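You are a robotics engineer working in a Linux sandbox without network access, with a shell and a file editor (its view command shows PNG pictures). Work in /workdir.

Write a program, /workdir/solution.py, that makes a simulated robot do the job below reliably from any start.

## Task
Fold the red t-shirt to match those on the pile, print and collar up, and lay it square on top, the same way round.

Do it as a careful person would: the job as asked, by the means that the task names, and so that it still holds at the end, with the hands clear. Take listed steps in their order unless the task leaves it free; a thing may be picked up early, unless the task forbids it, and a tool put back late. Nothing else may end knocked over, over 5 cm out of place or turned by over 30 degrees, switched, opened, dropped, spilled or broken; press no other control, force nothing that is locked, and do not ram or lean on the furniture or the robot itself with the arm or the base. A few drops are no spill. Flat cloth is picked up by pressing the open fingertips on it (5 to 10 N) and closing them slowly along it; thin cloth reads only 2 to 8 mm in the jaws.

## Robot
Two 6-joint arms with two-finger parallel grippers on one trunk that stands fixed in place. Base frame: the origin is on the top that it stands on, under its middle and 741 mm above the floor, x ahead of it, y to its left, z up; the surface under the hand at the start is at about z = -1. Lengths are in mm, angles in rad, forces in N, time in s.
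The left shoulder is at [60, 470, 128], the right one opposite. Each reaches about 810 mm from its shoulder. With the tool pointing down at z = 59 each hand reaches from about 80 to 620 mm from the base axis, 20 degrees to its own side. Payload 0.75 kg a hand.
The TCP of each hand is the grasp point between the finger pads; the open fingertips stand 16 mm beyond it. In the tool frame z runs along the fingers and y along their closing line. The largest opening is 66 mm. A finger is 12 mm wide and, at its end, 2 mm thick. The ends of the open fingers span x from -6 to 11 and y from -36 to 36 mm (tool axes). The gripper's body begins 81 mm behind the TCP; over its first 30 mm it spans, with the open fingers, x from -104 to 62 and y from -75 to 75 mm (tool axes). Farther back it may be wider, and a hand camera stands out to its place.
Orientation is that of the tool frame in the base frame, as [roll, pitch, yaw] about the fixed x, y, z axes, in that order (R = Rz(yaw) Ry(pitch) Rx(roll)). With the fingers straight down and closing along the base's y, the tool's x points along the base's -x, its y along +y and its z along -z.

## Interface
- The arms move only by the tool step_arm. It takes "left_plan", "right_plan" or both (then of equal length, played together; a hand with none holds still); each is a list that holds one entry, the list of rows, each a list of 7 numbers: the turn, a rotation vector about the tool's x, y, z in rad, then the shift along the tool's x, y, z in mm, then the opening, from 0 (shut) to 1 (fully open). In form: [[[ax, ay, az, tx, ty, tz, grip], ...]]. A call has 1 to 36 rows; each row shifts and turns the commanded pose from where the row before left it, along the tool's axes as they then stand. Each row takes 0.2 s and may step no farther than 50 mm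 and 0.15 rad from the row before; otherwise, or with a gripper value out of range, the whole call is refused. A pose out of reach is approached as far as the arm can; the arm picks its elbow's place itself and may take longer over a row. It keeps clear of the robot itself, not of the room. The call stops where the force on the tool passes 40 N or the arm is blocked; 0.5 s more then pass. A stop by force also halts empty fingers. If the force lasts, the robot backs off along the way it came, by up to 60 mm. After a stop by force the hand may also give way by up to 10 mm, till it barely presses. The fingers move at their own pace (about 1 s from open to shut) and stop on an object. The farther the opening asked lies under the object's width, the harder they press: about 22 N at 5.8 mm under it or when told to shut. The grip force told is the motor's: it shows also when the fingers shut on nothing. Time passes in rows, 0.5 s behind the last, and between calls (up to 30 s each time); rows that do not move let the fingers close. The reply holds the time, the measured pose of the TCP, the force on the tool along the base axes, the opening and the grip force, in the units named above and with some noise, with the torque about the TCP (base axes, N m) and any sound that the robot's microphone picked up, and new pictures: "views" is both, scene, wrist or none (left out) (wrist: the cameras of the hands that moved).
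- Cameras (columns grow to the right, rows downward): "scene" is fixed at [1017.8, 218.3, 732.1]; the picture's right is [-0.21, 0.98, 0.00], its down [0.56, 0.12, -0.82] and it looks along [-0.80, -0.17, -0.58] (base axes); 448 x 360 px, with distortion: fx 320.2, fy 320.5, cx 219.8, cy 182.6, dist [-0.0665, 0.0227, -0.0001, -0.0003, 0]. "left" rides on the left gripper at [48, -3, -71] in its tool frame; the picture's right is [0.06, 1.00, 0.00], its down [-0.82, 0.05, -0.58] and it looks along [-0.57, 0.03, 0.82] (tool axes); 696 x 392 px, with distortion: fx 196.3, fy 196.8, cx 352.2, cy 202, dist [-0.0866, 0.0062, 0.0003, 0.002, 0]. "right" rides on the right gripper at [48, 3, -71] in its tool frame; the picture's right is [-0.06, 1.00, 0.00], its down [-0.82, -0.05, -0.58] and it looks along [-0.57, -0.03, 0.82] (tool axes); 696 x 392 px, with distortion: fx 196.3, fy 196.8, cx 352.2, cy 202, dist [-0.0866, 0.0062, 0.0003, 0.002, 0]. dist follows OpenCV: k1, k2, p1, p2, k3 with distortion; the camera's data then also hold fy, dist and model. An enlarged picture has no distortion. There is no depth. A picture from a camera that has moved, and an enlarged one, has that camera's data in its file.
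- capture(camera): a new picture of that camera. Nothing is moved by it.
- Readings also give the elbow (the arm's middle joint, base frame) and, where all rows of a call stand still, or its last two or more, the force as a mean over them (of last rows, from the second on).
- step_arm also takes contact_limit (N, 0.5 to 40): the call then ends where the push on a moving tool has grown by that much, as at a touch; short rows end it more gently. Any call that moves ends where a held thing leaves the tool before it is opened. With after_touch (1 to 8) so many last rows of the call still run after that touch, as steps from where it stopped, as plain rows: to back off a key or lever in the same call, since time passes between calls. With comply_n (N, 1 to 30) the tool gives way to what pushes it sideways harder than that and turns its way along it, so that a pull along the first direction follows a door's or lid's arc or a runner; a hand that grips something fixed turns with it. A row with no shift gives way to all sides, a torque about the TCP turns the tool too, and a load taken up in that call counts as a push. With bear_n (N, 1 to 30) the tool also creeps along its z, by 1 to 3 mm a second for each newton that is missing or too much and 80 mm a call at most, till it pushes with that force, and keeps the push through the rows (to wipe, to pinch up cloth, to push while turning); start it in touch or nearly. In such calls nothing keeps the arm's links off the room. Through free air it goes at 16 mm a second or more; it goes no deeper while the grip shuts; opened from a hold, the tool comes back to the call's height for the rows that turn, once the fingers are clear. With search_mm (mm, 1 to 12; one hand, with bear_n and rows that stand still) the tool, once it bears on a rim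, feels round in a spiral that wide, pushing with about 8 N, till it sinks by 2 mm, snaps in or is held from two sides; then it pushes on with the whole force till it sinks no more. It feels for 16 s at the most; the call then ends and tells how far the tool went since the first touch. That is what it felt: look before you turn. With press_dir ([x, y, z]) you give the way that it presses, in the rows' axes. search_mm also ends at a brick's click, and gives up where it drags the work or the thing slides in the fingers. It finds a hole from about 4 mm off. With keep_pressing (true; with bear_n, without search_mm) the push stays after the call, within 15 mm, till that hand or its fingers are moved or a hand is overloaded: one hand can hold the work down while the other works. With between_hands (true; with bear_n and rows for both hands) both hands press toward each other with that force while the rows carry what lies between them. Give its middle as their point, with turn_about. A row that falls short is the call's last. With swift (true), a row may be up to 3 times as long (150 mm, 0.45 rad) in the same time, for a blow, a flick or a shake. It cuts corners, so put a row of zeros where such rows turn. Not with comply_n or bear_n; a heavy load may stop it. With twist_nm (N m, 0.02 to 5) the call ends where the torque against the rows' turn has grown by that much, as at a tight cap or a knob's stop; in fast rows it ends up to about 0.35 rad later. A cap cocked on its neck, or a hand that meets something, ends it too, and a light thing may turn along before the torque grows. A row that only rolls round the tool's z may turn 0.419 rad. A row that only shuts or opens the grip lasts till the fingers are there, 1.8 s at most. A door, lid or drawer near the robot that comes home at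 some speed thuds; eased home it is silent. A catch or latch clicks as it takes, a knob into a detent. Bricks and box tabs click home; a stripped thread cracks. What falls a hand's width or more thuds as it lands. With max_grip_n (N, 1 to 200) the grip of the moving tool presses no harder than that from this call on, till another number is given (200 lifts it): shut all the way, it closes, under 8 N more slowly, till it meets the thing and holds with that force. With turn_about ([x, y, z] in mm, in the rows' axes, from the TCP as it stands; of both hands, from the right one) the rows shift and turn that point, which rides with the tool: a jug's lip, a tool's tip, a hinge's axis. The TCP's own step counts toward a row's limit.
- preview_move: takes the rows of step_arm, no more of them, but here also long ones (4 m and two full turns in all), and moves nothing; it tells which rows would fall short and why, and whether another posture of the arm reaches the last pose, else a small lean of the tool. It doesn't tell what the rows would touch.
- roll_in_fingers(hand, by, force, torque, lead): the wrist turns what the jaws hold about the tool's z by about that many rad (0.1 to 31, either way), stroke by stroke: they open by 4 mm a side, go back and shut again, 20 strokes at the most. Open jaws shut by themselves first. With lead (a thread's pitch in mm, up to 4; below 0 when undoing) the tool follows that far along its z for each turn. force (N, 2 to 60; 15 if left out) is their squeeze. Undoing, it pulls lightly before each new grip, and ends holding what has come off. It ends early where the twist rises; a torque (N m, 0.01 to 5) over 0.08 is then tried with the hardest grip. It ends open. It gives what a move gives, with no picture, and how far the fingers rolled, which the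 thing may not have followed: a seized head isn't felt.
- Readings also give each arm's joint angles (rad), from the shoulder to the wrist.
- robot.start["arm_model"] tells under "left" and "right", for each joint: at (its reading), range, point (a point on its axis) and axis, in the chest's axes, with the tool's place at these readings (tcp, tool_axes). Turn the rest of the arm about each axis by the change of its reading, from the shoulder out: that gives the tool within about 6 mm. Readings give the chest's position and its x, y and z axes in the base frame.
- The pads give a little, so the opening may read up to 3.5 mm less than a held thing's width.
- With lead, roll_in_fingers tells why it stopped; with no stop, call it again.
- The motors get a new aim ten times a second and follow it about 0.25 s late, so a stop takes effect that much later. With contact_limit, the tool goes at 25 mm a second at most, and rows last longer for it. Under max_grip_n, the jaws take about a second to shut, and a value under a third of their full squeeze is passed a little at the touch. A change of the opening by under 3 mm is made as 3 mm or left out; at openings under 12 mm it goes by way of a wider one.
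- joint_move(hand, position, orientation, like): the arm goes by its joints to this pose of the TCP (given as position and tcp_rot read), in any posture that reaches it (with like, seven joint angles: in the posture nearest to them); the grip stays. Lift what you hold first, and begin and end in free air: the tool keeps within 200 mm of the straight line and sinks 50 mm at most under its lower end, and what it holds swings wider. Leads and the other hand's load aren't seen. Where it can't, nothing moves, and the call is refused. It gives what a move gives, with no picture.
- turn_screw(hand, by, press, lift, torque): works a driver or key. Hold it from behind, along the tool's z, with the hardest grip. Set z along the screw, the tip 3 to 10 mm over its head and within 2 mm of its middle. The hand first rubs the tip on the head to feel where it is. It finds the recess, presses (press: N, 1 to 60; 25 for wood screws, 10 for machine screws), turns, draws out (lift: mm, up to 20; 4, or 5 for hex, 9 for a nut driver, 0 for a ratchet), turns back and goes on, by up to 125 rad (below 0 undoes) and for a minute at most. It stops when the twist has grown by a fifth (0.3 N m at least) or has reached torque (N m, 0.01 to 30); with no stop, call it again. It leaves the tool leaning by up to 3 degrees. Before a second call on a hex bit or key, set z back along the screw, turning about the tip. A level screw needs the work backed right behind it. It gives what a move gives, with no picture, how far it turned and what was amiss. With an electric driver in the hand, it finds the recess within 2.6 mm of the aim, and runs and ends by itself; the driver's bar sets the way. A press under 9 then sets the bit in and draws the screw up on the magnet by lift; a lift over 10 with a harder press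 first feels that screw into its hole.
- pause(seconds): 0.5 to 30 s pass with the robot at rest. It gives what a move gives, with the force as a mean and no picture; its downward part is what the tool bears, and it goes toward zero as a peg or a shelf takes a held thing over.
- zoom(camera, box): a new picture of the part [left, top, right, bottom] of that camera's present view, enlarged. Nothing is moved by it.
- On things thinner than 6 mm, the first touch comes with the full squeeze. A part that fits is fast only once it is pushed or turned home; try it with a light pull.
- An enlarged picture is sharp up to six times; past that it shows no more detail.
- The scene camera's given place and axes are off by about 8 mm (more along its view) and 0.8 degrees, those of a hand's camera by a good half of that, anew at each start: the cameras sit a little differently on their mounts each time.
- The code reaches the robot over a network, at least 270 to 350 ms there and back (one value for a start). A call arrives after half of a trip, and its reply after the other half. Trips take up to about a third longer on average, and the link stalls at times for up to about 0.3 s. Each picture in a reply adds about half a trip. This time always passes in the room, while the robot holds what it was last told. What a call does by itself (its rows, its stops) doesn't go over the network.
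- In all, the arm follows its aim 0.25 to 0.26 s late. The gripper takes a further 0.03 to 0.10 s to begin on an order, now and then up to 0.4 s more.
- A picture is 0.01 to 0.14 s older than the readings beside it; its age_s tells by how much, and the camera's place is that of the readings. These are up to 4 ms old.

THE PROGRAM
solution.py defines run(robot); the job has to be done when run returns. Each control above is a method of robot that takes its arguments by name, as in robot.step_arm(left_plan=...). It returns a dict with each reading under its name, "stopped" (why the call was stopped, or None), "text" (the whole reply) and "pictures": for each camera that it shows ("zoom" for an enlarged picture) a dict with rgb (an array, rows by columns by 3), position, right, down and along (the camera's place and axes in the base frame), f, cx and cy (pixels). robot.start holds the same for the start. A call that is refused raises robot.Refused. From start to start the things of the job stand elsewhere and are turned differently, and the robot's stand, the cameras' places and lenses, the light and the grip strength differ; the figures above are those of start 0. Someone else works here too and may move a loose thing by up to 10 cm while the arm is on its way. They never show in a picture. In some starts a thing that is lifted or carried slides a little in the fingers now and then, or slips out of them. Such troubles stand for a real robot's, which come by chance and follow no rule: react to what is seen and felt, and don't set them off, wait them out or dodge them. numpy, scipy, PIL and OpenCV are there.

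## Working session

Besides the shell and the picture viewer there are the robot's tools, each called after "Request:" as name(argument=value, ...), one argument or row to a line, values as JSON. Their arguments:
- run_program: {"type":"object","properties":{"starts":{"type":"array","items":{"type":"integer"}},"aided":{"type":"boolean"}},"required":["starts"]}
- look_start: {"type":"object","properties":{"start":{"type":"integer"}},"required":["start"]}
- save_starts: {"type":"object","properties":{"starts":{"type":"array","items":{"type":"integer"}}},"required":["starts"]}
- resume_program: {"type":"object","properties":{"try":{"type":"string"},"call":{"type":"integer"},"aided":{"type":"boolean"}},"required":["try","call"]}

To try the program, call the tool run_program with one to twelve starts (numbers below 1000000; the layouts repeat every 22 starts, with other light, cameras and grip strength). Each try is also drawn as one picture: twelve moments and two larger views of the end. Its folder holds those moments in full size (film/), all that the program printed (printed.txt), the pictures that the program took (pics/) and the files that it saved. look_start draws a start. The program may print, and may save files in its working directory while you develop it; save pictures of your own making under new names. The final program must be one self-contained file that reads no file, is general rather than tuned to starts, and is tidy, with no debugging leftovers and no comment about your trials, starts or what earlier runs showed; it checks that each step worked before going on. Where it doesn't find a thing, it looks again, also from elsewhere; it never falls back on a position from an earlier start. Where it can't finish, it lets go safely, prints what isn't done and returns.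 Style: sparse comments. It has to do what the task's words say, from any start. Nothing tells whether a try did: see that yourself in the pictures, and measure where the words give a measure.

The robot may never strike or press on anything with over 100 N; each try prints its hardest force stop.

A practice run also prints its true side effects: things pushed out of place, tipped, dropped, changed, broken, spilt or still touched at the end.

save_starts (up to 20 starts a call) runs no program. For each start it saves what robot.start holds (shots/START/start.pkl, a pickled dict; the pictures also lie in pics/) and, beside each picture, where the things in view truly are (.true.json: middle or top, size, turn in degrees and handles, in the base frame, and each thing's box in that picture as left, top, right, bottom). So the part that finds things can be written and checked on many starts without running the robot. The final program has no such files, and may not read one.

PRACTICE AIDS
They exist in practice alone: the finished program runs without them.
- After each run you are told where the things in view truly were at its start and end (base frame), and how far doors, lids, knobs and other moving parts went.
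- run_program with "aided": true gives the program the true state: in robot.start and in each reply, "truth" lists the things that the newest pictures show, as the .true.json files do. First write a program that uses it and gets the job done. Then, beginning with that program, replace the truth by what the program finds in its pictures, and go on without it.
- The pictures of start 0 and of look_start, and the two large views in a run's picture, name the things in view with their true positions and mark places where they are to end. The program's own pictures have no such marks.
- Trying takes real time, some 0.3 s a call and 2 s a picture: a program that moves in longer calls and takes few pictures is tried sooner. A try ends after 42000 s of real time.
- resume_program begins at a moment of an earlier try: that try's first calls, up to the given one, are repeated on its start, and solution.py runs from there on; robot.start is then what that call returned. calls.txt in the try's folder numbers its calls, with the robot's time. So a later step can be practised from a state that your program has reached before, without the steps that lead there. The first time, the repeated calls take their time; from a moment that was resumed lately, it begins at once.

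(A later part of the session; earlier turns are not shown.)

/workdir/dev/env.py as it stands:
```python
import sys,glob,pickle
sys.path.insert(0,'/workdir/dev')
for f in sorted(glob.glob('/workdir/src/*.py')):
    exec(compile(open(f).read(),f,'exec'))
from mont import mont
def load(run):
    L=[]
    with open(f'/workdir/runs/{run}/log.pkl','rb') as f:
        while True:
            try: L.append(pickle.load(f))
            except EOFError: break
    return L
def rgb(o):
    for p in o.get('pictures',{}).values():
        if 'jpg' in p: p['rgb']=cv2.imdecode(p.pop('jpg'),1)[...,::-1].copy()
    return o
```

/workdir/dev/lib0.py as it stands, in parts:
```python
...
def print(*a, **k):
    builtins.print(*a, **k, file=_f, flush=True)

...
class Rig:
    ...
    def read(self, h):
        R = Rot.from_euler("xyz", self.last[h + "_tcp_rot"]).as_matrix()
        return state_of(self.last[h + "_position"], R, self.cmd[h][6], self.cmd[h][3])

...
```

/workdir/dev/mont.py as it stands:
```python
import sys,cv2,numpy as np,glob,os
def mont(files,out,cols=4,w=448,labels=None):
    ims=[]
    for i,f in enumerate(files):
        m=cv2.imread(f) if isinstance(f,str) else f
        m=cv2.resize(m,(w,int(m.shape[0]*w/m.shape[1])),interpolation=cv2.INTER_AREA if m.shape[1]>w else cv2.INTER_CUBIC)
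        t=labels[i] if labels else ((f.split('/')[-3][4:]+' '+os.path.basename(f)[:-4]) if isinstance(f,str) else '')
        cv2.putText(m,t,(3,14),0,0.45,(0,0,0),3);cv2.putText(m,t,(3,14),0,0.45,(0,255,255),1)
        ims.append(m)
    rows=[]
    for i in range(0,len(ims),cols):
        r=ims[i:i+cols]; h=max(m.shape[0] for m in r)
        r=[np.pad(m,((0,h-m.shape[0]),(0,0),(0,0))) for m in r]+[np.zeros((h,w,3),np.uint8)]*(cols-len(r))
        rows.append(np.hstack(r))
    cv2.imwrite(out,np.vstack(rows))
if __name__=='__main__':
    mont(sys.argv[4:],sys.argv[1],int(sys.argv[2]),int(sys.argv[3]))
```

```bash
cd /workdir && cat src/d_job.py; cat src/z_dbg.py; cat dev/e5.py; cat dev/build.py; cat dev/show.py; cat dev/t6.py
```

```text
# ---------------------------------------------------------------- the steps of the job

BODY_WIDTH, BODY_LENGTH, SLEEVE_REACH = 345.0, 465.0, 90.0
BITE, BITE_OPENING = 32.0, 0.65


def edge_grip(point, outward, leeway=0.55, tilt=0.06):
    """One finger comes down beside the edge, and the other a bite inside it."""
    return Grip(point - outward * (BITE - BITE_OPENING * JAWS / 2), angle_of(outward), leeway, BITE_OPENING, tilt)


def tip_grip(tip, turn):
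    return Grip(tip[0] - 20 * tip[1], angle_of(tip[1]) + np.pi / 2, 0.8, 0.9, turn=turn)


def partly(yaws, grips, share):
    """The hands' yaws when they have made only a share of their turns."""
    return {h: yaws[h] - (1 - share) * grip.turn for h, grip in grips.items()}


class Job(Bench):
    @property
    def hands(self):
        """The hand on the pile's side, which takes the hem, and the other one."""
        return HANDS if self.pile.centre[1] > 0 else HANDS[::-1]

    def handle(self, grips, *legs, **limits):
        """Pinches, carries the cloth along the legs and lets go. Returns False where the arms cannot do that."""
        states = self.plan(grips, *legs, **limits)
        if states:
            self.pinch(states, grips)
            for leg in legs:
                self.carry(*leg(self.yaws))
            self.let_go()
        return bool(states)

    def tip_pairs(self):
        """Pairs of tips for the left and right hand. Sleeves and hem corners lie far apart and away from the print."""
        ink = sum(cloth_map(self.views, self.level + z)[1] for z in (10, 25, 40)) * morph(self.mask, cv2.MORPH_DILATE, 10)
        near_print = cv2.GaussianBlur(ink, (0, 0), 45 / CELL)
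        near_print /= near_print.max() + 1e-3

        def merit(pair):
            left, right = pair
            apart = left[0] - right[0]
            return (np.linalg.norm(apart) + 20 * unit(apart)[1] - 300 * (left[2] + right[2])
                    - 200 * sample(near_print, [left[0], right[0]]).sum())

        pairs = [p for p in itertools.permutations(tips(self.mask), 2) if unit(p[0][0] - p[1][0])[1] > -0.3]
        dbg("pairs", [(round(merit(p)), p[0][0].round().tolist(), p[1][0].round().tolist()) for p in sorted(pairs, key=merit, reverse=True)[:3]])  #D
        return [dict(zip(HANDS, p)) for p in sorted(pairs, key=merit, reverse=True)]

    def lane(self):
        """The middle of a free lane beside the pile, and how far out the shirt may be laid in it."""
        toward_pile = SIDE[self.hands[0]]
        border = np.array([[190, 190], [260, 190], [330, 190], [400, 230], [470, 250]]) * [1, toward_pile]
        y = next((y for y in toward_pile * np.arange(-220, -330, -10) if self.pile.distance(border + [0, y]).min() > 25),
                 -330 * toward_pile)
        far = next((x for x in range(500, 380, -5) if self.table.distance(np.array([[x, y - 200], [x, y + 200]])).max() < -35), 380)
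        return y, far

    def shake_out(self, pair):
        """Lifts the shirt by two tips, one after the other so that it falls open, and lays it down."""
        y, far = self.lane()
        grips = {h: tip_grip(tip, wrap(SIDE[h] * np.pi / 2 - angle_of(tip[1]))) for h, tip in pair.items()}
        span = np.linalg.norm(grips["left"].point - grips["right"].point)
        wide = max(span, 420)

        def line(x, z, length, yaws, tilt=0.0):
            offset = length / 2 * np.array([0, np.cos(tilt), -SIDE[self.hands[0]] * np.sin(tilt)])
            return self.holding({h: (x, y, z) + SIDE[h] * offset for h in HANDS}, yaws)

        def lift(yaws):
            return [line(330, 200, span, yaws), line(330, 370, wide, yaws, 1.0), line(300, 470, wide, yaws)]

        def lay(yaws):
            return [line(x, z, wide, yaws) for x, z in ((170, 400), (170, 310), (far - 15, 45), (far, 12))]

        dbg("shake_out", y, far)  #D
        return self.handle(grips, lift, lay, dearest=1.5)

    def draw_in(self, tip):
        """Draws the shirt by a tip to where both hands reach it."""
        spots = GRID[::4, ::4].reshape(-1, 2)
        goal = spots[np.argmin(np.linalg.norm(spots - [290, 0], axis=1) + 5 * np.maximum(50 - self.room(spots), 0))]
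        hand = min(HANDS, key=lambda h: reach(h, tip[0]))
        turn = np.clip(wrap(angle_of(goal - GRID[self.mask].mean(axis=0)) - angle_of(tip[1])), -1, 1)
        dbg("draw_in", tip[0], goal)  #D
        return self.handle({hand: tip_grip(tip, turn)},
                           lambda yaws: [self.holding({hand: (*goal, z)}, yaws, step=35) for z in (35, 10)])

    def folding_place(self):
        """Where the far side of the shirt should lie for folding: hem toward the pile, all of it within reach."""
        hem_hand, sleeve_hand = self.hands
        side = SIDE[hem_hand]
        flap = (BODY_WIDTH - self.pile.width) / 2
        cuff = [-BODY_WIDTH - SLEEVE_REACH, 320]
        border = np.r_[np.linspace([-flap, 0], [-BODY_WIDTH, 0], 8), [[-flap, BODY_LENGTH], [-BODY_WIDTH, BODY_LENGTH - 40], cuff]]
        reaches = [(hem_hand, [-BITE, 20], 0, 660), (sleeve_hand, cuff, 205, 580), (sleeve_hand, [-flap - 10, 27], 0, 625)]
        corners = GRID[::2, ::2].reshape(-1, 2)
        corners = corners[(corners[:, 0] > 400) & (abs(corners[:, 1]) < 250)]
        options = []
        for turn in np.radians(np.arange(-20, 21, 4)):
            frame = Flank([0, 0], turn - side * np.pi / 2, side)
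            cost = 3 * np.maximum(15 - self.room(corners[:, None] + frame.place(border)).min(axis=1), 0) + 60 * abs(turn)
            cost += np.maximum(175 - (corners + frame.place([-BODY_WIDTH, 20]))[:, 0], 0) ** 2 / 30
            cost += 0.05 * np.linalg.norm(corners - [520, 100 * side], axis=1)
            for hand, point, least, most in reaches:
                distance = reach(hand, corners + frame.place(point))
                cost += (distance - distance.clip(least, most)) ** 2 / 40
            options.append((cost.min(), Flank(corners[cost.argmin()], frame.angle, side)))
        return min(options, key=lambda o: o[0])[1]

    def turn_over(self, flank, fold):
        """Lifts the shirt by one side, lays it across in front of the robot and, with fold, folds that side in."""
        hem_hand, sleeve_hand = self.hands
        goal = self.folding_place()
        doubled = flank.length < 0.8 * BODY_LENGTH
        out, up = flank.own(GRID[self.mask]).T
        cut = up[(abs(out - 30) < 8) & (up > 150)]
        grips = {hem_hand: edge_grip(edge_near(self.mask, flank.place([0, 24]))[0], flank.out),
                 sleeve_hand: edge_grip(*edge_near(self.mask, flank.place([30, cut.min() if doubled else cut.max()])))}
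        grips[hem_hand].turn = turn = wrap(goal.angle - flank.angle)
        grips[sleeve_hand].turn = turn + wrap(angle_of(flank.out) - grips[sleeve_hand].closing) + doubled * flank.handed * np.pi
        held = {hem_hand: np.array([-BITE, 24]), sleeve_hand: np.array([8, 360])}
        start = -BODY_WIDTH - SLEEVE_REACH
        aside = next((a for a in range(0, 160, 10) if reach(sleeve_hand, goal.place([start, 360 - a])) > 210), 160)

        def hanging(outs, z, yaws, along=0.0):
            return self.holding({h: (*goal.place([out, p[1] - along]), z + p[0]) for out, (h, p) in zip(outs, held.items())}, yaws)

        def turning(share, z, yaws):
            line = grips[sleeve_hand].point - grips[hem_hand].point
            middle = (1 - share) * (grips[hem_hand].point + line / 2) + share * goal.place([-220, 190 - aside])
            half = heading(angle_of(line) + share * turn) * np.interp(share, [0, 1], [np.linalg.norm(line), 310]) / 2
            return self.holding({hem_hand: (*middle - half, z), sleeve_hand: (*middle + half, z)}, partly(yaws, grips, share))

        def lift(yaws):
            return [turning(0, 180, yaws), turning(0.35, 330, yaws), turning(0.7, 420, yaws), hanging([-240, -240], 480, yaws, aside)]

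        def lay(yaws):
            return [hanging([start + 40, start], 465, yaws, aside), hanging([start + 40, start], 425, yaws, aside),
                    hanging([-BODY_WIDTH - 10] * 2, BODY_WIDTH - 10, yaws), hanging([-110, -90], 130, yaws),
                    self.holding({h: (*goal.place(p), 30) for h, p in held.items()}, yaws, step=30)]

        def finish(yaws):
            if fold:
                return self.arc(goal, held, dict.fromkeys(HANDS, (self.pile.width - BODY_WIDTH) / 2), yaws)
            return [self.holding({h: (*goal.place(p + [10, 0]), 12) for h, p in held.items()}, yaws)]

        dbg("turn_over", fold, goal.corner, np.degrees(goal.angle).round(), aside, {h: round(g.turn, 2) for h, g in grips.items()})  #D
        return self.handle(grips, lift, lay, finish)

    def arc(self, flank, held, creases, yaws):
        """Stops that swing held points of a flank over a crease that runs along it."""
        stops = []
        for angle in np.radians([50, 90, 130, 160, 180]):
            points = {h: (*flank.place([creases[h] + (p[0] - creases[h]) * np.cos(angle), p[1]]),
                          18 + 0.7 * (p[0] - creases[h]) * np.sin(angle)) for h, p in held.items()}
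            stops.append(self.holding(points, yaws, 0.16 * angle * flank.out, step=30))
        return stops

    def fold_side(self, flank):
        """Folds the second side in by its hem corner and cuff, so that the shirt is as wide as the pile."""
        hem_hand, sleeve_hand = self.hands
        out, up = flank.own(GRID[self.mask]).T
        cuff = np.array([out.max(), up[out > out.max() - 20].mean()])
        edges = {hem_hand: flank.own(edge_near(self.mask, flank.place([0, 24]))[0]), sleeve_hand: cuff}
        grips = {h: edge_grip(flank.place(p), flank.out) for h, p in edges.items()}
        rungs = np.arange(30, flank.length - 50, 10)
        slope, far = theilslopes([out[abs(up - r) < 5].min() for r in rungs], rungs, method="joint")[:2]
        creases = {h: far + slope * p[1] + self.pile.width + 3 for h, p in edges.items()}
        dbg("fold_side", edges, creases)  #D
        return self.handle(grips, lambda yaws: self.arc(flank, {h: p - [BITE, 0] for h, p in edges.items()}, creases, yaws))

    def fold_in_half(self, strip):
        """Lifts the hem, which draws the shirt within reach, and lays it on the collar."""
        inner, inset = -np.sign(strip.across[0]), 27.0
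        grips = {}
        for h, way in zip(self.hands, (inner, -inner)):
            edge = edge_near(self.mask, strip.place([way * strip.width / 2, inset - strip.length / 2]))[0]
            grips[h] = edge_grip(edge, way * strip.across, 0.3, 0.1)
            grips[h].turn = -way * 0.85 * np.pi
        across = {h: strip.own(g.point)[0] for h, g in grips.items()}
        collar = np.percentile(strip.own(GRID[self.mask])[:, 1], 99.5)
        radius = (collar + strip.length / 2) / 2 - inset
        fold_edge = np.linspace([-strip.width / 2, 0], [strip.width / 2, 0], 7)
        draw = next((d for d in range(0, 240, 5) if self.pile.distance(strip.place(fold_edge - [0, d])).min() < 45
                     or max(reach(h, strip.place([a, collar - inset - d])) for h, a in across.items()) < 700), 240)

        def at(up, z, turned, yaws, **pace):
            points = {h: (*strip.place([0.9 * a, up]), z) for h, a in across.items()}
            leans = {h: -0.2 * np.sign(a) * strip.across - [0, 0.25 * SIDE[h]] for h, a in across.items()}
            return self.holding(points, partly(yaws, grips, turned), leans, **pace)

        def lift(yaws):
            return [at(inset - strip.length / 2 - draw + 0.45 * radius, 0.95 * radius, 0.4, yaws, step=30)]

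        def lay(yaws, end=collar - draw):
            return [at(end - inset - radius * back, z, turned, yaws, step=35) for back, z, turned in (
                (1, radius, 0.5), (0.4, 0.65 * radius, 0.7), (0.1, 0.3 * radius, 0.9), (0, 28, 1))]

        dbg("fold_in_half", strip.centre, strip.angle, strip.width, strip.length, collar, draw)  #D
        states = self.plan(grips, lift, lay)
        if not states:
            return False
        self.pinch(states, grips)
        self.carry(*lift(self.yaws), views="both")
        seen = strip.own(GRID[cloth_map(self.pictures(), self.level + 8)[0]])
        seen = seen[(abs(seen[:, 0]) < strip.width / 2) & (abs(seen[:, 1] - collar + draw) < 90), 1]
        end = np.percentile(seen, 98) if len(seen) > 500 else collar - draw
        dbg("collar end", collar - draw, end)  #D
        dbg_map("drawn", self.pictures(), self.level + 8, [cloth_map(self.pictures(), self.level + 8)[0]], [strip.place([[-120, end], [120, end]])])  #D
        self.carry(*lay(self.yaws, end))
        self.let_go()
        return True

    def stack(self, packet):
        """Lifts the folded shirt by its fold, and lays it on the pile collar first, which turns the print up."""
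        hand, pile = self.hands[0], self.pile
        grip = Grip(packet.place([0, 16 - packet.length / 2]), packet.angle + np.pi, 0.1, 1.0, 0.2, wrap(pile.angle - packet.angle - np.pi))
        top, hang = pile.height - self.level, packet.length - 25

        def lift(yaws):
            return [self.holding({hand: (*packet.place([0, up]), z)}, partly(yaws, {hand: grip}, 0), step=30)
                    for up, z in ((-50, 130), (30, hang + top + 40))]

        def over_pile(back, z, yaws, **options):
            return self.holding({hand: (*pile.place([0, packet.length / 2 - back]), top + z)}, yaws, **options)

        def swing(yaws):
            return [over_pile(-15, hang + 40, yaws, step=25), over_pile(-15, hang + 15, yaws)]

        def lay(yaws):
            return [over_pile(0.3 * hang, 0.72 * hang, yaws, step=20), over_pile(0.8 * hang, 0.33 * hang, yaws, lean=0.3 * pile.up, step=25),
                    over_pile(hang, 18, yaws, lean=0.6 * pile.up, step=20)]

        dbg("stack", packet.centre, packet.angle, packet.width, packet.length, grip.turn)  #D
        return self.handle({hand: grip}, lift, swing, lay)

    def next_step(self):
        """Does what the shirt's present shape calls for, and returns its name."""
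        side = SIDE[self.hands[0]]
        ink = GRID[(self.ink > 0.4) & self.mask]
        blank = len(ink) * CELL ** 2 < 600
        box = fit_box(self.mask, -side * np.pi / 2)
        dbg("box", box.centre.round(), np.degrees(box.angle).round(), round(box.width), round(box.length), round(area(self.mask) / box.width / box.length, 2), "ink", len(ink) * CELL ** 2)  #D
        if len(ink) * CELL ** 2 < 2500 and abs(box.width - self.pile.width) < 30 and abs(area(self.mask) / (box.width * box.length) - 1) < 0.08:
            if abs(box.length - self.pile.length - 8) < 30 and self.stack(box):
                return "stack"
            if abs(box.length - BODY_LENGTH) < 45 and self.fold_in_half(box):
                return "half"
        found = sorted(flanks(self.mask), key=lambda f: np.linalg.norm(f.corner - [200, 0]) + 20 * f.misfit)
        dbg("flanks", [(f.corner.round().tolist(), round(np.degrees(f.angle)), f.handed, round(f.misfit), round(f.width), round(f.length)) for f in found])  #D
        for flank in found:
            if blank and flank.length > BODY_LENGTH - 40 and flank.width < BODY_WIDTH - 40 and self.fold_side(flank):
                return "side"
        for flank in found:
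            doubled = flank.length < 0.8 * BODY_LENGTH
            if self.turn_over(flank, fold=(blank != doubled) == (flank.handed == side)):
                return "turn"
        pair = self.tip_pairs()[0]
        if self.shake_out(pair):
            return "shake"
        if any(self.draw_in(tip) for tip in sorted(pair.values(), key=lambda t: np.linalg.norm(t[0] - [290, 0]))):
            return "draw"
        raise Setback("the shirt is out of reach")


# ======================= development only
import os, pickle, time, traceback, inspect
_log, _t0, _n, _vf = [], time.time(), [0], [None]
np.set_printoptions(suppress=True, linewidth=200)


def dbg(*a):
    if _vf[0] is None:
        print(*a)
    else:
        print(*a, file=_vf[0], flush=True)


def dbg_move(arms, hands, n):
    o = arms.reply
    known = ("t:", "left_", "right_", "chest", "left joints allow", "right joints allow")
    who = [f.function for f in inspect.stack(0)[2:6] if f.function not in ("move", "travel", "run")][:2]
    dbg(f"[{_n[0]}] {'<'.join(who)} t={o['t']} real={time.time() - _t0:.0f} rows={n}", 
        *[l[:110] for l in o["text"].split("\n") if not l.startswith(known)],
        *[f"| {h[0]} {arms.state[h][:3].round().astype(int)} e{(arms.measured(h) - arms.state[h])[:3].round().astype(int)} F{np.round(o[h + '_force']).astype(int)} w{o[h + '_gripper_width']}" for h in hands])


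def dbg_why(arms, stops, start):
    for i, stop in enumerate(stops):
        for row in arms.path([stop], start=start):
            if not arms.fits(row):
                bad = [h + (" ik" if inverse(h, row[h]) is None else " hit") for h in HANDS if arm_balls(h, row[h], arms.obstacles) is None]
                return f"stop {i} {bad or 'each other'} " + str({h: row[h].round(1).tolist()[:6] for h in HANDS})
        start = row
    return "hover"


def truth(name="red t-shirt"):
    for n, what, kw, o in _log[::-1]:
        for x in o.get("truth", []):
            if x["name"] == name:
                return x


def mosaic(views, height):
    acc, ws = np.zeros(GRID.shape[:2] + (3,)), np.zeros(GRID.shape[:2])
    for v in views:
        rgb, clear, one, steep = v.from_above(height, v.data["rgb"], v.clear, np.ones_like(v.grey))
        w = ((clear > .99) + 1e-4 * (one > .99)) * np.clip(steep, 0, 1) ** 14
        acc += rgb * w[..., None]; ws += w
    return (acc / (ws[..., None] + 1e-30)).astype(np.uint8)[..., ::-1].copy()


def dbg_map(name, views, height, masks=(), lines=(), points=()):
    im = cv2.resize(mosaic(views, height), None, fx=2, fy=2, interpolation=cv2.INTER_CUBIC)
    px = lambda p: np.round(((np.asarray(p)[..., :2] - CORNER) / CELL * 2 + .5)[..., ::-1]).astype(np.int32)
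    for m, col in zip(masks, [(0, 255, 0), (255, 128, 0), (255, 255, 255)]):
        cs = cv2.findContours(m.astype(np.uint8), cv2.RETR_LIST, cv2.CHAIN_APPROX_NONE)[0]
        cv2.polylines(im, [c * 2 for c in cs], True, col, 1)
    for l in lines:
        if isinstance(l, Box):
            l = l.place(np.array([[0, 1], [1, 1], [1, -1], [-1, -1], [-1, 1], [0, 1], [0, .7]]) * [l.width / 2, l.length / 2])
        cv2.polylines(im, [px(l)], True, (255, 255, 0), 1)
    for p in points:
        cv2.circle(im, tuple(map(int, px(p))), 4, (0, 255, 255), 1)
    for x in range(-100, 750, 100):
        for y in range(-700, 750, 100):
            cv2.drawMarker(im, tuple(map(int, px([x, y]))), (0, 0, 0) if x and y else (255, 0, 0), cv2.MARKER_CROSS, 5, 1)
    if _vf[0] is not None:
        cv2.imwrite(f"m{_n[0]:03d}_{name}.jpg", im)
    return im


class _Spy:
    def __init__(self, robot):
        self.robot, self.start = robot, robot.start
        self.keep("start", {}, robot.start)

    def keep(self, what, kw, o):
        o = dict(o)
        o["pictures"] = {c: {**{k: v for k, v in p.items() if k != "rgb"}, "jpg": cv2.imencode(".png", p["rgb"][..., ::-1])[1]} for c, p in o.get("pictures", {}).items()}
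        _log.append((_n[0], what, kw, o))
        with open("log.pkl", "ab") as f:
            pickle.dump(_log[-1], f)

    def __getattr__(self, what):
        if what == "Refused":
            return self.robot.Refused
        def call(**kw):
            _n[0] += 1
            o = getattr(self.robot, what)(**kw)
            self.keep(what, kw, o)
            return o
        return call


def dbg_keep(name, value):
    if _vf[0] is not None:
        with open("log.pkl", "ab") as f:
            pickle.dump((_n[0], name, value, {}), f)


_run = globals().get("run")


def run(robot):
    _vf[0] = open("verbose.txt", "w")
    try:
        (globals().get("experiment") or _run)(_Spy(robot))
    except Exception:
        dbg(traceback.format_exc())
        print("CRASH", traceback.format_exc().splitlines()[-1][:200])
    print(f"real {time.time() - _t0:.0f} s")
def experiment(robot):
    j = Job(robot)
    j.survey()
    done = []
    for k in range(7):
        try:
            what = j.next_step()
        except Setback as e:
            what = "!" + str(e)[:40]; dbg("SETBACK", e)
            if j.yaws: j.let_go()
        done.append(what)
        if what == "stack":
            dbg_map("end", j.tour(OVERVIEW), j.pile.height + 12, [], [j.pile])
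            break
        j.look()
        if done.count("shake") > 1 or done.count("turn") > 2 or sum(w[0] == "!" for w in done) > 1 or time.time() - _t0 > 3300: break
    print(*done, j.arms.reply["t"])
import sys,re,glob
"""python3 dev/build.py [final | experiment file]"""
arg=sys.argv[1] if len(sys.argv)>1 else None
parts=[open(f).read().rstrip('\n')+'\n' for f in sorted(glob.glob('/workdir/src/[a-y]_*.py'))]
src='\n\n'.join(parts)
if arg=='final':
    src=''.join(l for l in src.splitlines(True) if not l.rstrip().endswith('#D'))
else:
    if arg: src+='\n\n'+open(arg).read()
    src+=open('/workdir/src/z_dbg.py').read()
compile(src,'solution.py','exec')
open('/workdir/solution.py','w').write(src)
print(len(src.splitlines()),'lines')
"""python3 dev/show.py cols width run:cam:n,n,.. run:m:name,..."""
exec(open('/workdir/dev/env.py').read())
ims,labs=[],[]
for a in sys.argv[3:]:
    run_,cam,ns=a.split(':'); t,s=run_.split('_'); run_=f'{int(t):03d}_start{s}'
    if cam=='m':
        for n in ns.split(','):
            for f in sorted(glob.glob(f'/workdir/runs/{run_}/m*{n}*.jpg')):
                ims.append(cv2.imread(f)[80:660,40:1100]); labs.append(s+' '+os.path.basename(f)[1:-4])
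        continue
    for n,what,kw,o in load(run_):
        if (ns=='*' or str(n) in ns.split(',')) and cam in o.get('pictures',{}):
            ims.append(rgb(o)['pictures'][cam]['rgb'][...,::-1].copy()); labs.append(f'{s} #{n} t={o["t"]}')
mont(ims,'/workdir/pics/a.png',int(sys.argv[1]),int(sys.argv[2]),labs)
"""plan all steps on ideal shapes"""
exec(open('/workdir/dev/env.py').read()); exec(open('/workdir/dev/fake.py').read())
C=pickle.load(open('/workdir/dev/cache.pkl','rb'))
dbg_move=lambda *a:None; dbg_map=lambda *a:None
Job.check_unmoved=lambda *a:None
def box(d):
    b=Box([0,0],0); vars(b).update(d); return b
def poly(P):
    m=np.zeros(GRID.shape[:2],np.uint8); cv2.fillPoly(m,[np.round((np.array(P)-CORNER)/CELL)[:,::-1].astype(np.int32)],1); return m>0
for k,c in C.items():
    if len(sys.argv)>1 and k not in sys.argv[1:]: continue
    print('=====',k,c['pile']['centre'].round()); t=time.time()
    j=Job(Fake(c['start'])); j.level=j.floor=c['level']; j.table=box(c['table']); j.set_pile(box(c['pile'])); j.mask=c['mask']; j.ink=0*j.mask
    R=[j.shake_out(c['pair'])]
    y,far=j.lane(); side=SIDE[j.hands[0]]; x=far-300
    j.mask=poly([(x,y-172),(x,y+172),(x+205,y+172),(x+295,y+255),(x+310,y+230),(x+310,y-230),(x+295,y-255),(x+205,y-172)])
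    F=sorted(flanks(j.mask),key=lambda f:np.linalg.norm(f.corner-[200,0]))
    R.append(j.turn_over(F[0],True))
    g=j.folding_place()
    if side<0:
        j.mask=poly(g.place([[0,0],[0,290],[30,270],[90,330],[0,430],[-110,465],[-235,465],[-345,430],[-435,330],[-375,270],[-345,290],[-345,0]]))
        F=sorted(flanks(j.mask),key=lambda f:np.linalg.norm(f.corner-[200,0])); R.append(j.turn_over(F[0],True))
    j.mask=poly(g.place([[-70,0],[-70,455],[-110,465],[-235,465],[-345,430],[-435,330],[-375,270],[-345,290],[-345,0]]))
    R.append(j.fold_side(max(flanks(j.mask),key=lambda f:f.length)))
    j.mask=poly(g.place([[-70,0],[-70,455],[-110,465],[-235,465],[-275,455],[-275,0]]))
    R.append(j.fold_in_half(fit_box(j.mask,-side*np.pi/2)))
    e=g.own(j.arms.state[j.hands[1]][:2])[1]+32
    j.mask=poly(g.place([[-70,e],[-70,e-228],[-275,e-228],[-275,e]]))
    R.append(R[-1] and j.stack(fit_box(j.mask,-side*np.pi/2)))
    print('#####',k,R,j.arms.reply['t'],round(time.time()-t))
```

```bash
cd /workdir && cat dev/env.py dev/fake.py dev/t3.py dev/t5.py; ls runs; cat runs/009_start113/verbose.txt | cut -c1-260
```

```text
import sys,glob,pickle
sys.path.insert(0,'/workdir/dev')
for f in sorted(glob.glob('/workdir/src/*.py')):
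    exec(compile(open(f).read(),f,'exec'))
from mont import mont
def load(run):
    L=[]
    with open(f'/workdir/runs/{run}/log.pkl','rb') as f:
        while True:
            try: L.append(pickle.load(f))
            except EOFError: break
    return L
def rgb(o):
    for p in o.get('pictures',{}).values():
        if 'jpg' in p: p['rgb']=cv2.imdecode(p.pop('jpg'),1)[...,::-1].copy()
    return o
"""A stand-in robot: follows rows exactly, checks their limits, replays pictures of nothing."""
class Fake:
    class Refused(Exception): pass
    def __init__(self, start):
        self.start = start; self.t = 0; self.o = dict(start)
        self.pose = {h: (np.array(start[h + "_position"], float), Rotation.from_euler("xyz", start[h + "_tcp_rot"]).as_matrix()) for h in HANDS}
    def step_arm(self, **kw):
        o = dict(self.o, stopped=None, text="", pictures={})
        k = 3 if kw.get("swift") else 1
        for h in HANDS:
            if h + "_plan" not in kw: continue
            p, R = self.pose[h]
            for r in kw[h + "_plan"][0]:
                assert np.linalg.norm(r[:3]) <= .15 * k and np.linalg.norm(r[3:6]) <= 50 * k, r
                p = p + R @ r[3:6]; R = R @ Rotation.from_rotvec(r[:3]).as_matrix()
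                q = inverse(h, state_of(h, p + 16 * R[:, 2], R, 0))
                if q is None: print("OUT OF REACH", h, p.round())
                else: m = -SIDE[h]; o[h + "_joint angles"] = list(np.insert(q * [m, 1, 1, m, 1, m], 2, 0))
            self.pose[h] = p, R; n = len(kw[h + "_plan"][0])
            o[h + "_position"] = list(p); o[h + "_tcp_rot"] = list(Rotation.from_matrix(R).as_euler("xyz")); o[h + "_gripper_width"] = max(3, r[6] * 66)
        self.t += n * .2 + .85; o["t"] = round(self.t, 1); self.o = o
        return o
exec(open('/workdir/dev/env.py').read()); exec(open('/workdir/dev/fake.py').read())
def job(run_,ns=range(1,12)):
    L=load(run_); j=Job(Fake(L[0][3])); j.errors,j.level=[l[2] for l in L if l[1]=='calibration'][0][:2]; j.floor=j.level
    get=lambda ns:[View(c,o).correct(j.errors) for n,what,kw,o in L if n in ns and o for c in rgb(o)['pictures']]
    V=get(range(1,12)); j.table=find_table(V,j.level); j.interpret(V); j.get=get; j.L=L
    return j
if __name__=='__main__':
  dbg_move=lambda *a:None
  ims=[]
  for d in sorted(glob.glob('runs/008_*'))+sorted(glob.glob('runs/007_*')):
    j=job(d[5:]); print('==',d,[(t['centre'],t['yaw']+90) for t in j.L[11][3]['truth'] if 'fold' in t['name'] and t['centre'][2]>15]); t=time.time()
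    j.feel_table(); p=j.tip_pairs()[0]
    print(j.shake_out(p) or ('draw',j.draw_in(p)), round(time.time()-t,1))
    if d[-2:] in('16','61') and '007' in d:
        j.interpret(j.get((23,24,25)))
        for f in flanks(j.mask): print(f.corner,f.angle,f.handed,f.misfit,f.width,f.length,j.turn_over(f))
    g=j.folding_place()
    ims.append(dbg_map('',j.views,j.level+6,[j.mask],[j.pile,j.table,g.place([[-70,0],[-70,465],[-345,430],[-435,330],[-345,290],[-345,0],[0,0]])],[t[0] for t in p.values()]))
  mont(ims,'pics/a.png',4,500)
"""cache perception of logged surveys"""
exec(open('/workdir/dev/t3.py').read().split("if __name__")[0])
C={}
for d in sorted(glob.glob('runs/008_*'))+sorted(glob.glob('runs/007_*')):
    j=job(d[5:])
    C[d.split('start')[1]]=dict(start={k:v for k,v in j.L[0][3].items() if k!='pictures'},level=j.level,table=vars(j.table),pile=vars(j.pile),mask=j.mask,pair=j.tip_pairs()[0])
pickle.dump(C,open('dev/cache.pkl','wb'))
003_start13
004_start0
005_start10
005_start17
005_start32
005_start8
006_start10
006_start15
006_start17
006_start2
006_start39
006_start54
006_start76
006_start8
007_start14
007_start16
007_start5
007_start61
008_start110
008_start111
008_start113
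008_start114
008_start116
008_start117
008_start119
008_start121
008_start122
008_start123
008_start128
008_start129
009_start113
009_start114
009_start116
009_start119
009_start121
009_start128
009_start14
009_start61
[1] tour<survey t=1.6 real=3 rows=4 | l [250 440 270] e[4 0 0] F[2 0 2] w66.0 | r [ 250 -440  270] e[2 2 2] F[3 0 2] w66.0
[2] tour<survey t=4.0 real=6 rows=6 | l [250 300 280] e[-3  2 -2] F[-3  2 -4] w66.0 | r [ 250 -300  280] e[-2 -2 -1] F[-3 -3 -3] w66.0
[3] tour<survey t=6.7 real=9 rows=7 | l [350 200 400] e[-3  1 -4] F[-4  2 -4] w66.0 | r [ 350 -200  400] e[-2 -2 -3] F[-3 -4 -4] w66.0
[4] tour<survey t=9.0 real=12 rows=5 | l [330 150 190] e[1 2 2] F[0 1 0] w66.0 | r [ 330 -150  190] e[ 2 -1  3] F[ 0 -1  0] w66.0
[5] tour<survey t=12.7 real=17 rows=12 | l [330 150 190] e[ 1  1 -1] F[-3  3 -1] w66.0 | r [ 330 -150  190] e[1 0 2] F[-1 -1  1] w66.0
[6] tour<survey t=15.2 real=20 rows=6 | l [330 400 190] e[ 3 -1  0] F[ 5 -1  2] w66.0 | r [ 330 -400  190] e[ 2  2 -1] F[4 0 1] w66.0
[7] tour<survey t=17.6 real=23 rows=5 | l [250 300 280] e[ 0  2 -4] F[-2  1 -4] w66.0 | r [ 250 -300  280] e[-1  0 -2] F[-3 -2 -4] w66.0
[8] tour<survey t=20.6 real=27 rows=8 | l [490 320 190] e[-1  0  1] F[-7  3 -3] w66.0 | r [ 490 -320  190] e[-2  1  0] F[-7 -2 -2] w66.0
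[9] tour<survey t=22.4 real=31 rows=3 | l [420 280 280] e[  2  -2 -10] F[ 1  0 -2] w66.0 | r [ 420 -280  280] e[  3   2 -10] F[ 0  0 -3] w66.0
[10] tour<survey t=24.7 real=34 rows=5 | l [210 280 290] e[ 2 -3 -1] F[ 2 -3  2] w66.0 | r [ 210 -280  290] e[3 4 1] F[2 3 3] w66.0
[11] tour<survey t=29.4 real=39 rows=17 | l [300 200 410] e[-4  0 -4] F[-2  3 -5] w66.0 | r [ 300 -200  410] e[-2 -1 -2] F[-3 -2 -5] w66.0
calibration 4201 [1.  2.  7.7] -5.2
calibration 4849 [0.8 1.4 2.4] -5.0
calibration 4723 [0.8 1.3 2.2] -5.1
look 11 area 28631.25 pile [393. 346.] -158.0 199 221 36
[12] feel_table<survey t=46.4 real=87 rows=17 | l [185 208 120] e[2 1 2] F[0 0 3] w40.9 | r [ 469 -439  120] e[-5  1 -1] F[-6  0 -2] w40.9
[13] feel_table<survey t=55.1 real=94 rows=23 stopped in row 22 (left hand): the force on the tool changed by as much as was asked; the commanded pose now l | l [185 208 -17] e[ 4  0 13] F[-1  2  6] w40.6 | r [ 469 -439  -17] e[1 2 9] F[2 1 5] w40.9
felt {'left': np.float64(0.5), 'right': np.float64(-3.0)}
[14] feel_table<survey t=56.6 real=96 rows=3 | l [185 208 120] e[-1  2 -8] F[-1 -1 -4] w40.9 | r [ 469 -439  120] e[ -4   0 -11] F[ 0  0 -2] w40.9
box [ 325. -267.] -56.0 149 203 0.95 ink 0.0
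flanks []
pairs [(49, [302.0, -155.0], [412.0, -352.0]), (19, [208.0, -225.0], [412.0, -352.0]), (-39, [208.0, -225.0], [420.0, -270.0])]
shake_out -220 500
plan 1.26 0 [] {'left': [307.52, -174.36, -6.34, -1.32, 0.14, -0.53, 0.9], 'right': [395.39, -342.14, -6.34, -0.54, 0.0, -0.0, 0.9]}
[15] pinch<handle t=61.4 real=102 rows=11 | l [ 308 -174  119] e[ 3  3 -3] F[-4 12 -1] w58.1 | r [ 395 -342  119] e[ 0 -1 -5] F[7 1 0] w58.1
unmoved shirt 0.0
unmoved pile 0.0
[16] pinch<handle t=64.1 real=122 rows=4 | l [ 308 -174    8] e[4 0 3] F[ 1 -2  2] w58.1 | r [ 395 -342    8] e[0 0 4] F[1 1 2] w58.1
[17] carry<pinch t=68.6 real=256 rows=8 | l [ 308 -174   19] e[ -1   2 -15] F[-1  5 -1] w5.0 | r [ 395 -342   19] e[-6 -2 -7] F[ 0 -1 -4] w4.0
[18] carry<handle t=74.7 real=472 rows=23 | l [300 -10 464] e[  4  -6 -15] F[ 1 -1 -4] w5.0 | r [ 300 -430  464] e[2 4 2] F[2 1 1] w4.0
[19] carry<handle t=79.5 real=632 rows=17 | l [500 -10   6] e[ 0  2 -2] F[-8  9  1] w4.6 | r [ 500 -430    6] e[-6  2 -1] F[-6  0  0] w4.0
[20] let_go<handle t=82.3 real=716 rows=5 | l [491  -1 129] e[ -1   1 -23] F[ 1 -1 -3] w29.7 | r [ 500 -430  131] e[ -3   0 -12] F[ 1  0 -3] w30.0
[21] tour<look t=85.8 real=733 rows=13 | l [420 280 280] e[  4  -1 -12] F[ 3 -1 -1] w66.0 | r [ 420 -280  280] e[ 0  0 -2] F[-6 -2 -4] w66.0
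[22] tour<look t=88.1 real=736 rows=5 | l [210 280 290] e[ 3 -2  1] F[ 3 -3  3] w66.0 | r [ 210 -280  290] e[ 3  5 -1] F[2 3 2] w66.0
[23] tour<look t=92.9 real=741 rows=17 | l [300 200 410] e[ 0  4 -3] F[-2  2 -4] w66.0 | r [ 300 -200  410] e[-2  2 -3] F[-3 -3 -5] w66.0
look 23 area 107050.0 pile [396. 347.] -157.0 208 229 36
box [ 358. -238.] -87.0 298 352 1.02 ink 2862.5
flanks [([197.0, -72.0], 4, 1, 3, 346, 295)]
turn_over True [520.  55.] -90.0 50 {'left': np.float64(-1.64), 'right': np.float64(1.08)}
plan 0.38 0 [] {'left': [223.3, -87.98, -6.34, 0.06, 0.0, -0.06, 0.65], 'right': [459.98, -40.86, -6.34, 0.49, 0.07, -0.03, 0.65]}
[24] pinch<handle t=100.1 real=749 rows=20 | l [223 -88 119] e[ 3  1 -1] F[-4 11 -3] w43.2 | r [460 -41 119] e[-1  0 -6] F[-9 -9 -4] w43.2
unmoved shirt 6.25
unmoved pile 0.0
[25] pinch<handle t=102.6 real=760 rows=4 | l [223 -88   9] e[3 0 4] F[ 0 -1  3] w43.2 | r [460 -41   9] e[-2 -2 -5] F[ -9 -10  -1] w43.2
[26] carry<pinch t=105.8 real=860 rows=8 | l [223 -88  19] e[ 0  2 -8] F[-2  6 -1] w3.0 | r [460 -41  19] e[  1  -5 -19] F[10 10  0] w3.6
[27] carry<handle t=110.8 real=1020 rows=18 | l [280  81 442] e[ 4 -3 -8] F[-1  1 -5] w3.0 | r [ 280 -255  482] e[ 4  8 -5] F[ 1  0 -5] w3.6
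[28] carry<handle t=116.8 real=1182 rows=23 | l [488  31  24] e[-2  2 -2] F[-9  8  0] w3.0 | r [ 528 -305   24] e[-6  0 -1] F[-7 -2 -1] w3.6
[29] carry<handle t=120.1 real=1290 rows=9 | l [415  31  12] e[ 3  3 -9] F[ 4 -7  0] w3.0 | r [ 375 -305   12] e[ 3 -1  5] F[1 1 2] w3.6
[30] let_go<handle t=122.9 real=1327 rows=5 | l [395  31 132] e[  0   3 -18] F[ 1  0 -3] w30.0 | r [ 355 -305  132] e[-2 -4 -7] F[ 0  1 -3] w29.4
[31] tour<look t=126.4 real=1331 rows=13 | l [420 280 280] e[ 0  2 -2] F[-6  4 -5] w63.4 | r [ 420 -280  280] e[-1  2 -2] F[-7 -3 -4] w66.0
[32] tour<look t=128.9 real=1334 rows=5 | l [210 280 290] e[3 0 0] F[ 3 -3  2] w63.4 | r [ 210 -280  290] e[2 2 1] F[2 2 2] w66.0
[33] tour<look t=133.6 real=1339 rows=17 | l [300 200 410] e[-1  3 -3] F[-2  1 -4] w63.4 | r [ 300 -200  410] e[-2  2 -3] F[-2 -3 -5] w66.0
look 33 area 128856.25 pile [395. 347.] -158.0 208 228 36
box [ 318. -179.] -89.0 270 461 1.03 ink 0.0
flanks [([174.0, 38.0], 275, -1, 3, 267, 464)]
fold_side {'left': array([-6.97559296, 23.99867619]), 'right': array([ 96.79823728, 330.2902906 ])} {'left': np.float64(-66.95646632929407), 'right': np.float64(-41.3458044869555)}
plan 0.15 0 [] {'left': [193.22, 15.84, -6.34, -1.49, 0.06, 0.01, 0.65], 'right': [115.42, -298.05, -6.34, -1.49, 0.06, 0.01, 0.65]}
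[34] pinch<handle t=141.5 real=1347 rows=27 | l [193  16 119] e[2 3 0] F[-2  7 -2] w42.6 | r [ 115 -298  119] e[3 0 3] F[0 1 4] w44.2
unmoved shirt 575.0
unmoved pile 0.0
[35] pinch<handle t=144.2 real=1349 rows=4 | l [193  16   9] e[3 0 4] F[-1 -1  3] w42.6 | r [ 115 -298    9] e[2 1 3] F[0 1 2] w44.2
[36] carry<pinch t=147.7 real=1393 rows=8 | l [193  16  19] e[  2   6 -15] F[ 1 -1 -3] w3.0 | r [ 115 -298   19] e[ 2 -5 -2] F[ 1 -2 -5] w2.6
[37] carry<handle t=151.5 real=1487 rows=12 | l [270  22  12] e[0 2 0] F[-6  7  0] w2.6 | r [ 348 -279   12] e[-4 -1  1] F[-5 -2  1] w2.6
[38] let_go<handle t=155.4 real=1621 rows=5 | l [290  24 132] e[  1   2 -12] F[-1  1 -2] w29.7 | r [ 368 -277  132] e[-2  1 -9] F[-1  0 -3] w29.7
[39] tour<look t=158.8 real=1627 rows=12 | l [420 280 280] e[  2   0 -13] F[ 2 -2 -3] w66.0 | r [ 420 -280  280] e[  4   3 -10] F[ 1  0 -2] w66.0
[40] tour<look t=161.1 real=1630 rows=5 | l [210 280 290] e[ 4  1 -1] F[ 3 -3  3] w66.0 | r [ 210 -280  290] e[3 6 1] F[3 3 2] w66.0
[41] tour<look t=165.8 real=1635 rows=17 | l [300 200 410] e[-1  3 -2] F[-2  2 -4] w66.0 | r [ 300 -200  410] e[-1  2 -2] F[-3 -3 -5] w66.0
look 41 area 97506.25 pile [396. 347.] -158.0 208 227 36
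box [ 339. -177.] -88.0 212 465 0.99 ink 0.0
fold_in_half [ 339.33624221 -176.73151403] -1.53588974175501 212.36018574651558 465.1981255759912 233.5302813319019 185
plan 0.93 0 [] {'left': [244.14, 25.36, -6.34, 1.61, 0.1, 0.0, 0.65], 'right': [421.46, 32.11, -6.34, -1.54, -0.11, 0.35, 0.65]}
[42] pinch<fold_in_half t=170.0 real=1640 rows=9 | l [244  25 119] e[ 2  4 -1] F[-2  6 -1] w42.9 | r [421  32 119] e[-1 -1 -7] F[-7 -7 -2] w42.6
unmoved shirt 0.0
unmoved pile 0.0
[43] pinch<fold_in_half t=172.4 real=1649 rows=4 | l [244  25  10] e[ 3 -1  5] F[ 1 -1  2] w42.9 | r [421  32  10] e[1 0 0] F[2 1 3] w42.6
[44] carry<pinch t=176.4 real=1790 rows=8 | l [244  25  19] e[  4   6 -13] F[ 2 -1 -4] w3.3 | r [421  32  19] e[ -7   1 -14] F[-6 -5 -1] w4.0
[45] carry<fold_in_half t=180.0 real=1903 rows=10 | l [250 118 189] e[ 4 -1 -4] F[ 3 -7  0] w3.3 | r [409 124 189] e[ -2   3 -28] F[ 0  0 -3] w4.0
collar end 48.530281331901904 56.867155224392
[46] carry<fold_in_half t=185.1 real=2049 rows=16 | l [ 261 -209   22] e[ 4  4 -2] F[-2 12  1] w3.3 | r [ 421 -204   22] e[-1  1 -2] F[4 2 1] w4.0
[47] let_go<fold_in_half t=188.1 real=2169 rows=5 | l [ 250 -189  139] e[  3   2 -23] F[ 0 -1 -4] w29.4 | r [ 429 -213  145] e[ -3   2 -12] F[ 1  1 -4] w29.7
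[48] tour<look t=191.4 real=2173 rows=12 | l [420 280 280] e[-1  1 -2] F[-6  4 -5] w66.0 | r [ 420 -280  280] e[  3   4 -10] F[ 1  0 -3] w66.0
[49] tour<look t=193.7 real=2177 rows=5 | l [210 280 290] e[ 2 -2  1] F[ 2 -2  2] w66.0 | r [ 210 -280  290] e[1 4 1] F[3 2 2] w66.0
[50] tour<look t=198.3 real=2182 rows=17 | l [300 200 410] e[-1  3 -3] F[-2  2 -5] w66.0 | r [ 300 -200  410] e[-2  2 -2] F[-2 -3 -5] w66.0
look 50 area 51125.0 pile [396. 347.] -158.0 208 228 36
box [ 332. -117.] -89.0 227 234 0.96 ink 0.0
stack [ 331.67864165 -116.79431544] -1.5533430342749532 227.09486777339578 233.81753138485948 1.9417705888388266
plan 0.12 0 [] {'left': [329.92, -15.9, -6.34, -3.12, 0.0, -0.2, 1.0]}
[51] pinch<handle t=208.4 real=2191 rows=39 | l [328   1 141] e[ 1  3 -1] F[-4  7 -2] w66.0 | r [ 263 -458  299] e[1 4 2] F[3 0 2] w66.0
[52] pinch<handle t=209.9 real=2194 rows=39 | l [330 -16 119] e[ 3  3 -1] F[-5  8 -2] w66.0 | r [ 260 -480  290] e[1 5 3] F[2 1 2] w66.0
unmoved shirt 6.25
unmoved pile 0.0
[53] pinch<handle t=212.5 real=2208 rows=4 | l [330 -16  14] e[3 0 4] F[ 1 -1  2] w66.0
[54] carry<pinch t=220.3 real=2540 rows=8 | l [330 -16  19] e[ -3   4 -15] F[ 2 -3 -4] w3.6
[55] carry<handle t=223.7 real=2670 rows=10 | l [ 332 -147  278] e[  5  -2 -26] F[ 4 -9  0] w3.6
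[56] carry<handle t=228.7 real=2863 rows=19 | l [273 297 253] e[-1 -1  0] F[ 4 -4  2] w3.3
[57] carry<handle t=233.4 real=3016 rows=16 | l [481 382  48] e[-4 -1  0] F[-7  1  3] w3.3
[58] let_go<handle t=236.0 real=3060 rows=5 | l [502 391 166] e[ -1   1 -16] F[ 1  0 -3] w29.4
[59] tour<experiment t=238.8 real=3064 rows=10 | l [420 280 280] e[  3   0 -11] F[ 2  0 -3] w65.7 | r [ 420 -280  280] e[-1  1 -2] F[-6 -3 -4] w66.0
[60] tour<experiment t=241.1 real=3068 rows=5 | l [210 280 290] e[ 3 -1  2] F[ 3 -3  3] w65.7 | r [ 210 -280  290] e[ 2  5 -1] F[2 3 3] w66.0
[61] tour<experiment t=245.8 real=3073 rows=17 | l [300 200 410] e[-2  4 -2] F[-3  3 -5] w65.7 | r [ 300 -200  410] e[-3  4 -3] F[-3 -3 -5] w66.0
```

View /workdir/runs/009_start113/film.png

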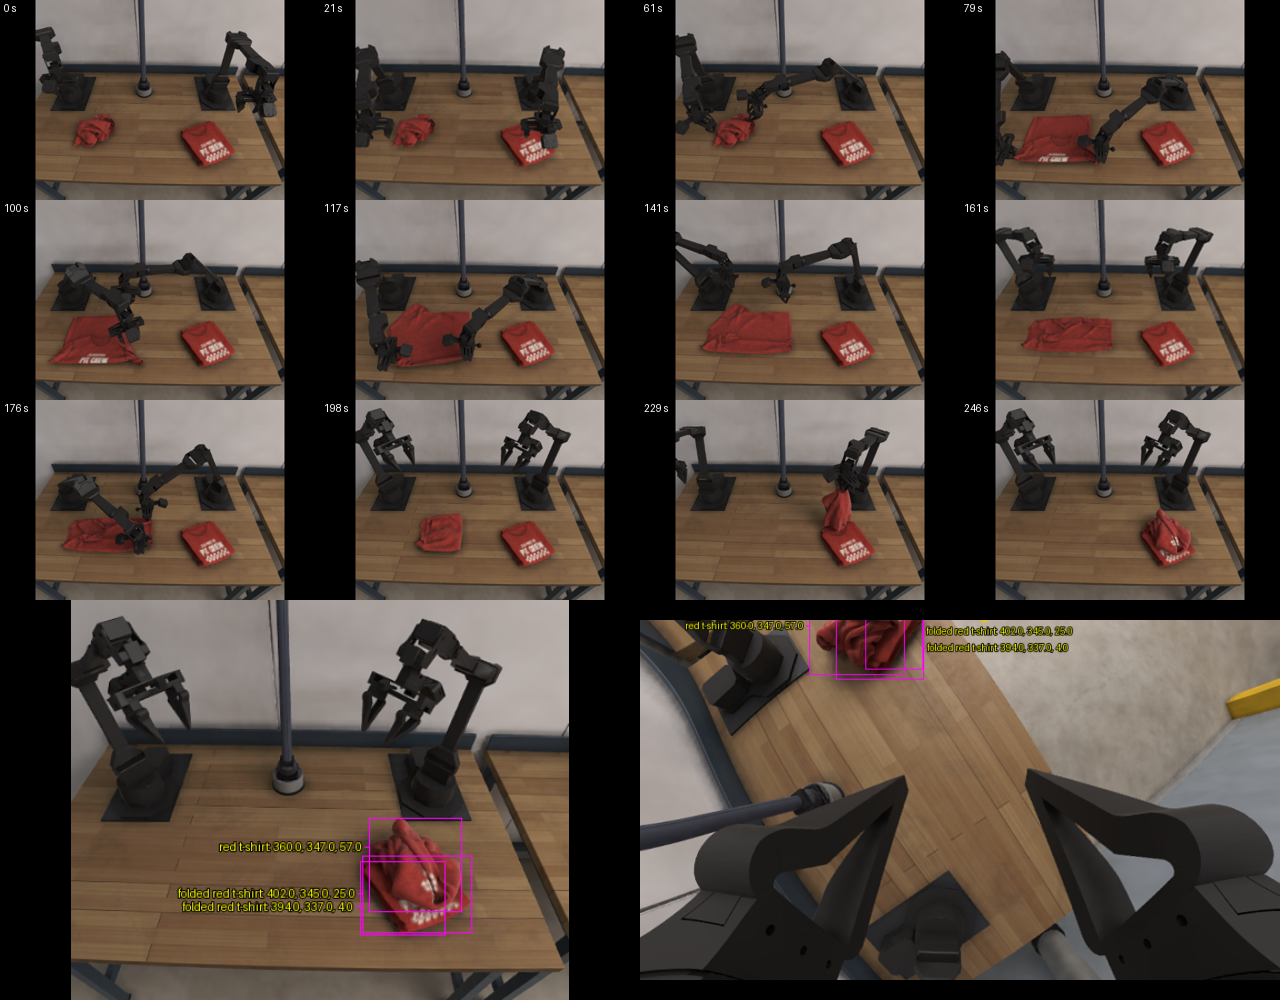

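```bash
cd /workdir && python3 - <<'E'
exec(open('dev/env.py').read())
import re
seen=set()
known = ("t:", "left_", "right_", "chest", "left joints allow", "right joints allow")
for d in sorted(glob.glob('runs/00[5-9]_*')):
    try: L=load(d[5:])
    except Exception as e: print(d,e); continue
    for l in L:
        if len(l)!=4 or not isinstance(l[3],dict) or 'text' not in l[3]: continue
        o=l[3]
        for s in o['text'].split('\n'):
            if not s.startswith(known):
                k=re.sub(r'[-\d.]+|left|right','#',s)
                if k not in seen: seen.add(k); print(d[5:],l[0],repr(o['stopped']),'::',s[:420])
E
```

```text
007_start14 16 "stopped in row 1 (left hand): the force on the tool changed by as much as was asked; the commanded pose now lies on the row's line, as far along as the tool got" :: stopped in row 1 (left hand): the force on the tool changed by as much as was asked; the commanded pose now lies on the row's line, as far along as the tool got
008_start110 14 'stopped in row 3 (right hand): the force on the tool passed its limit at 48 N (the readings are from after the stop); the commanded pose is now the measured one' :: stops so far: 1, the hardest at 48 N
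008_start110 14 'stopped in row 3 (right hand): the force on the tool passed its limit at 48 N (the readings are from after the stop); the commanded pose is now the measured one' :: stopped in row 3 (right hand): the force on the tool passed its limit at 48 N (the readings are from after the stop); the commanded pose is now the measured one
009_start116 30 None :: left hand out of reach, approached as far as the arm can: row 1 (row 1: the arm can't take that pose from this posture; short by 0.0 mm and 0.07 rad)
009_start121 54 'stopped in row 17 (left hand): the held thing left the tool; the commanded pose is now the measured one' :: stopped in row 17 (left hand): the held thing left the tool; the commanded pose is now the measured one
009_start128 43 None :: right hand out of reach, approached as far as the arm can: row 4 (row 4: the arm would meet the robot's body; short by 12.0 mm and 0.0 rad)
```

```bash
cd /workdir && python3 dev/show.py 2 760 9_113:m:023_look,033_look,041_look,050_look 9_121:m:033_look,050_look
```

```text
(no output)
```

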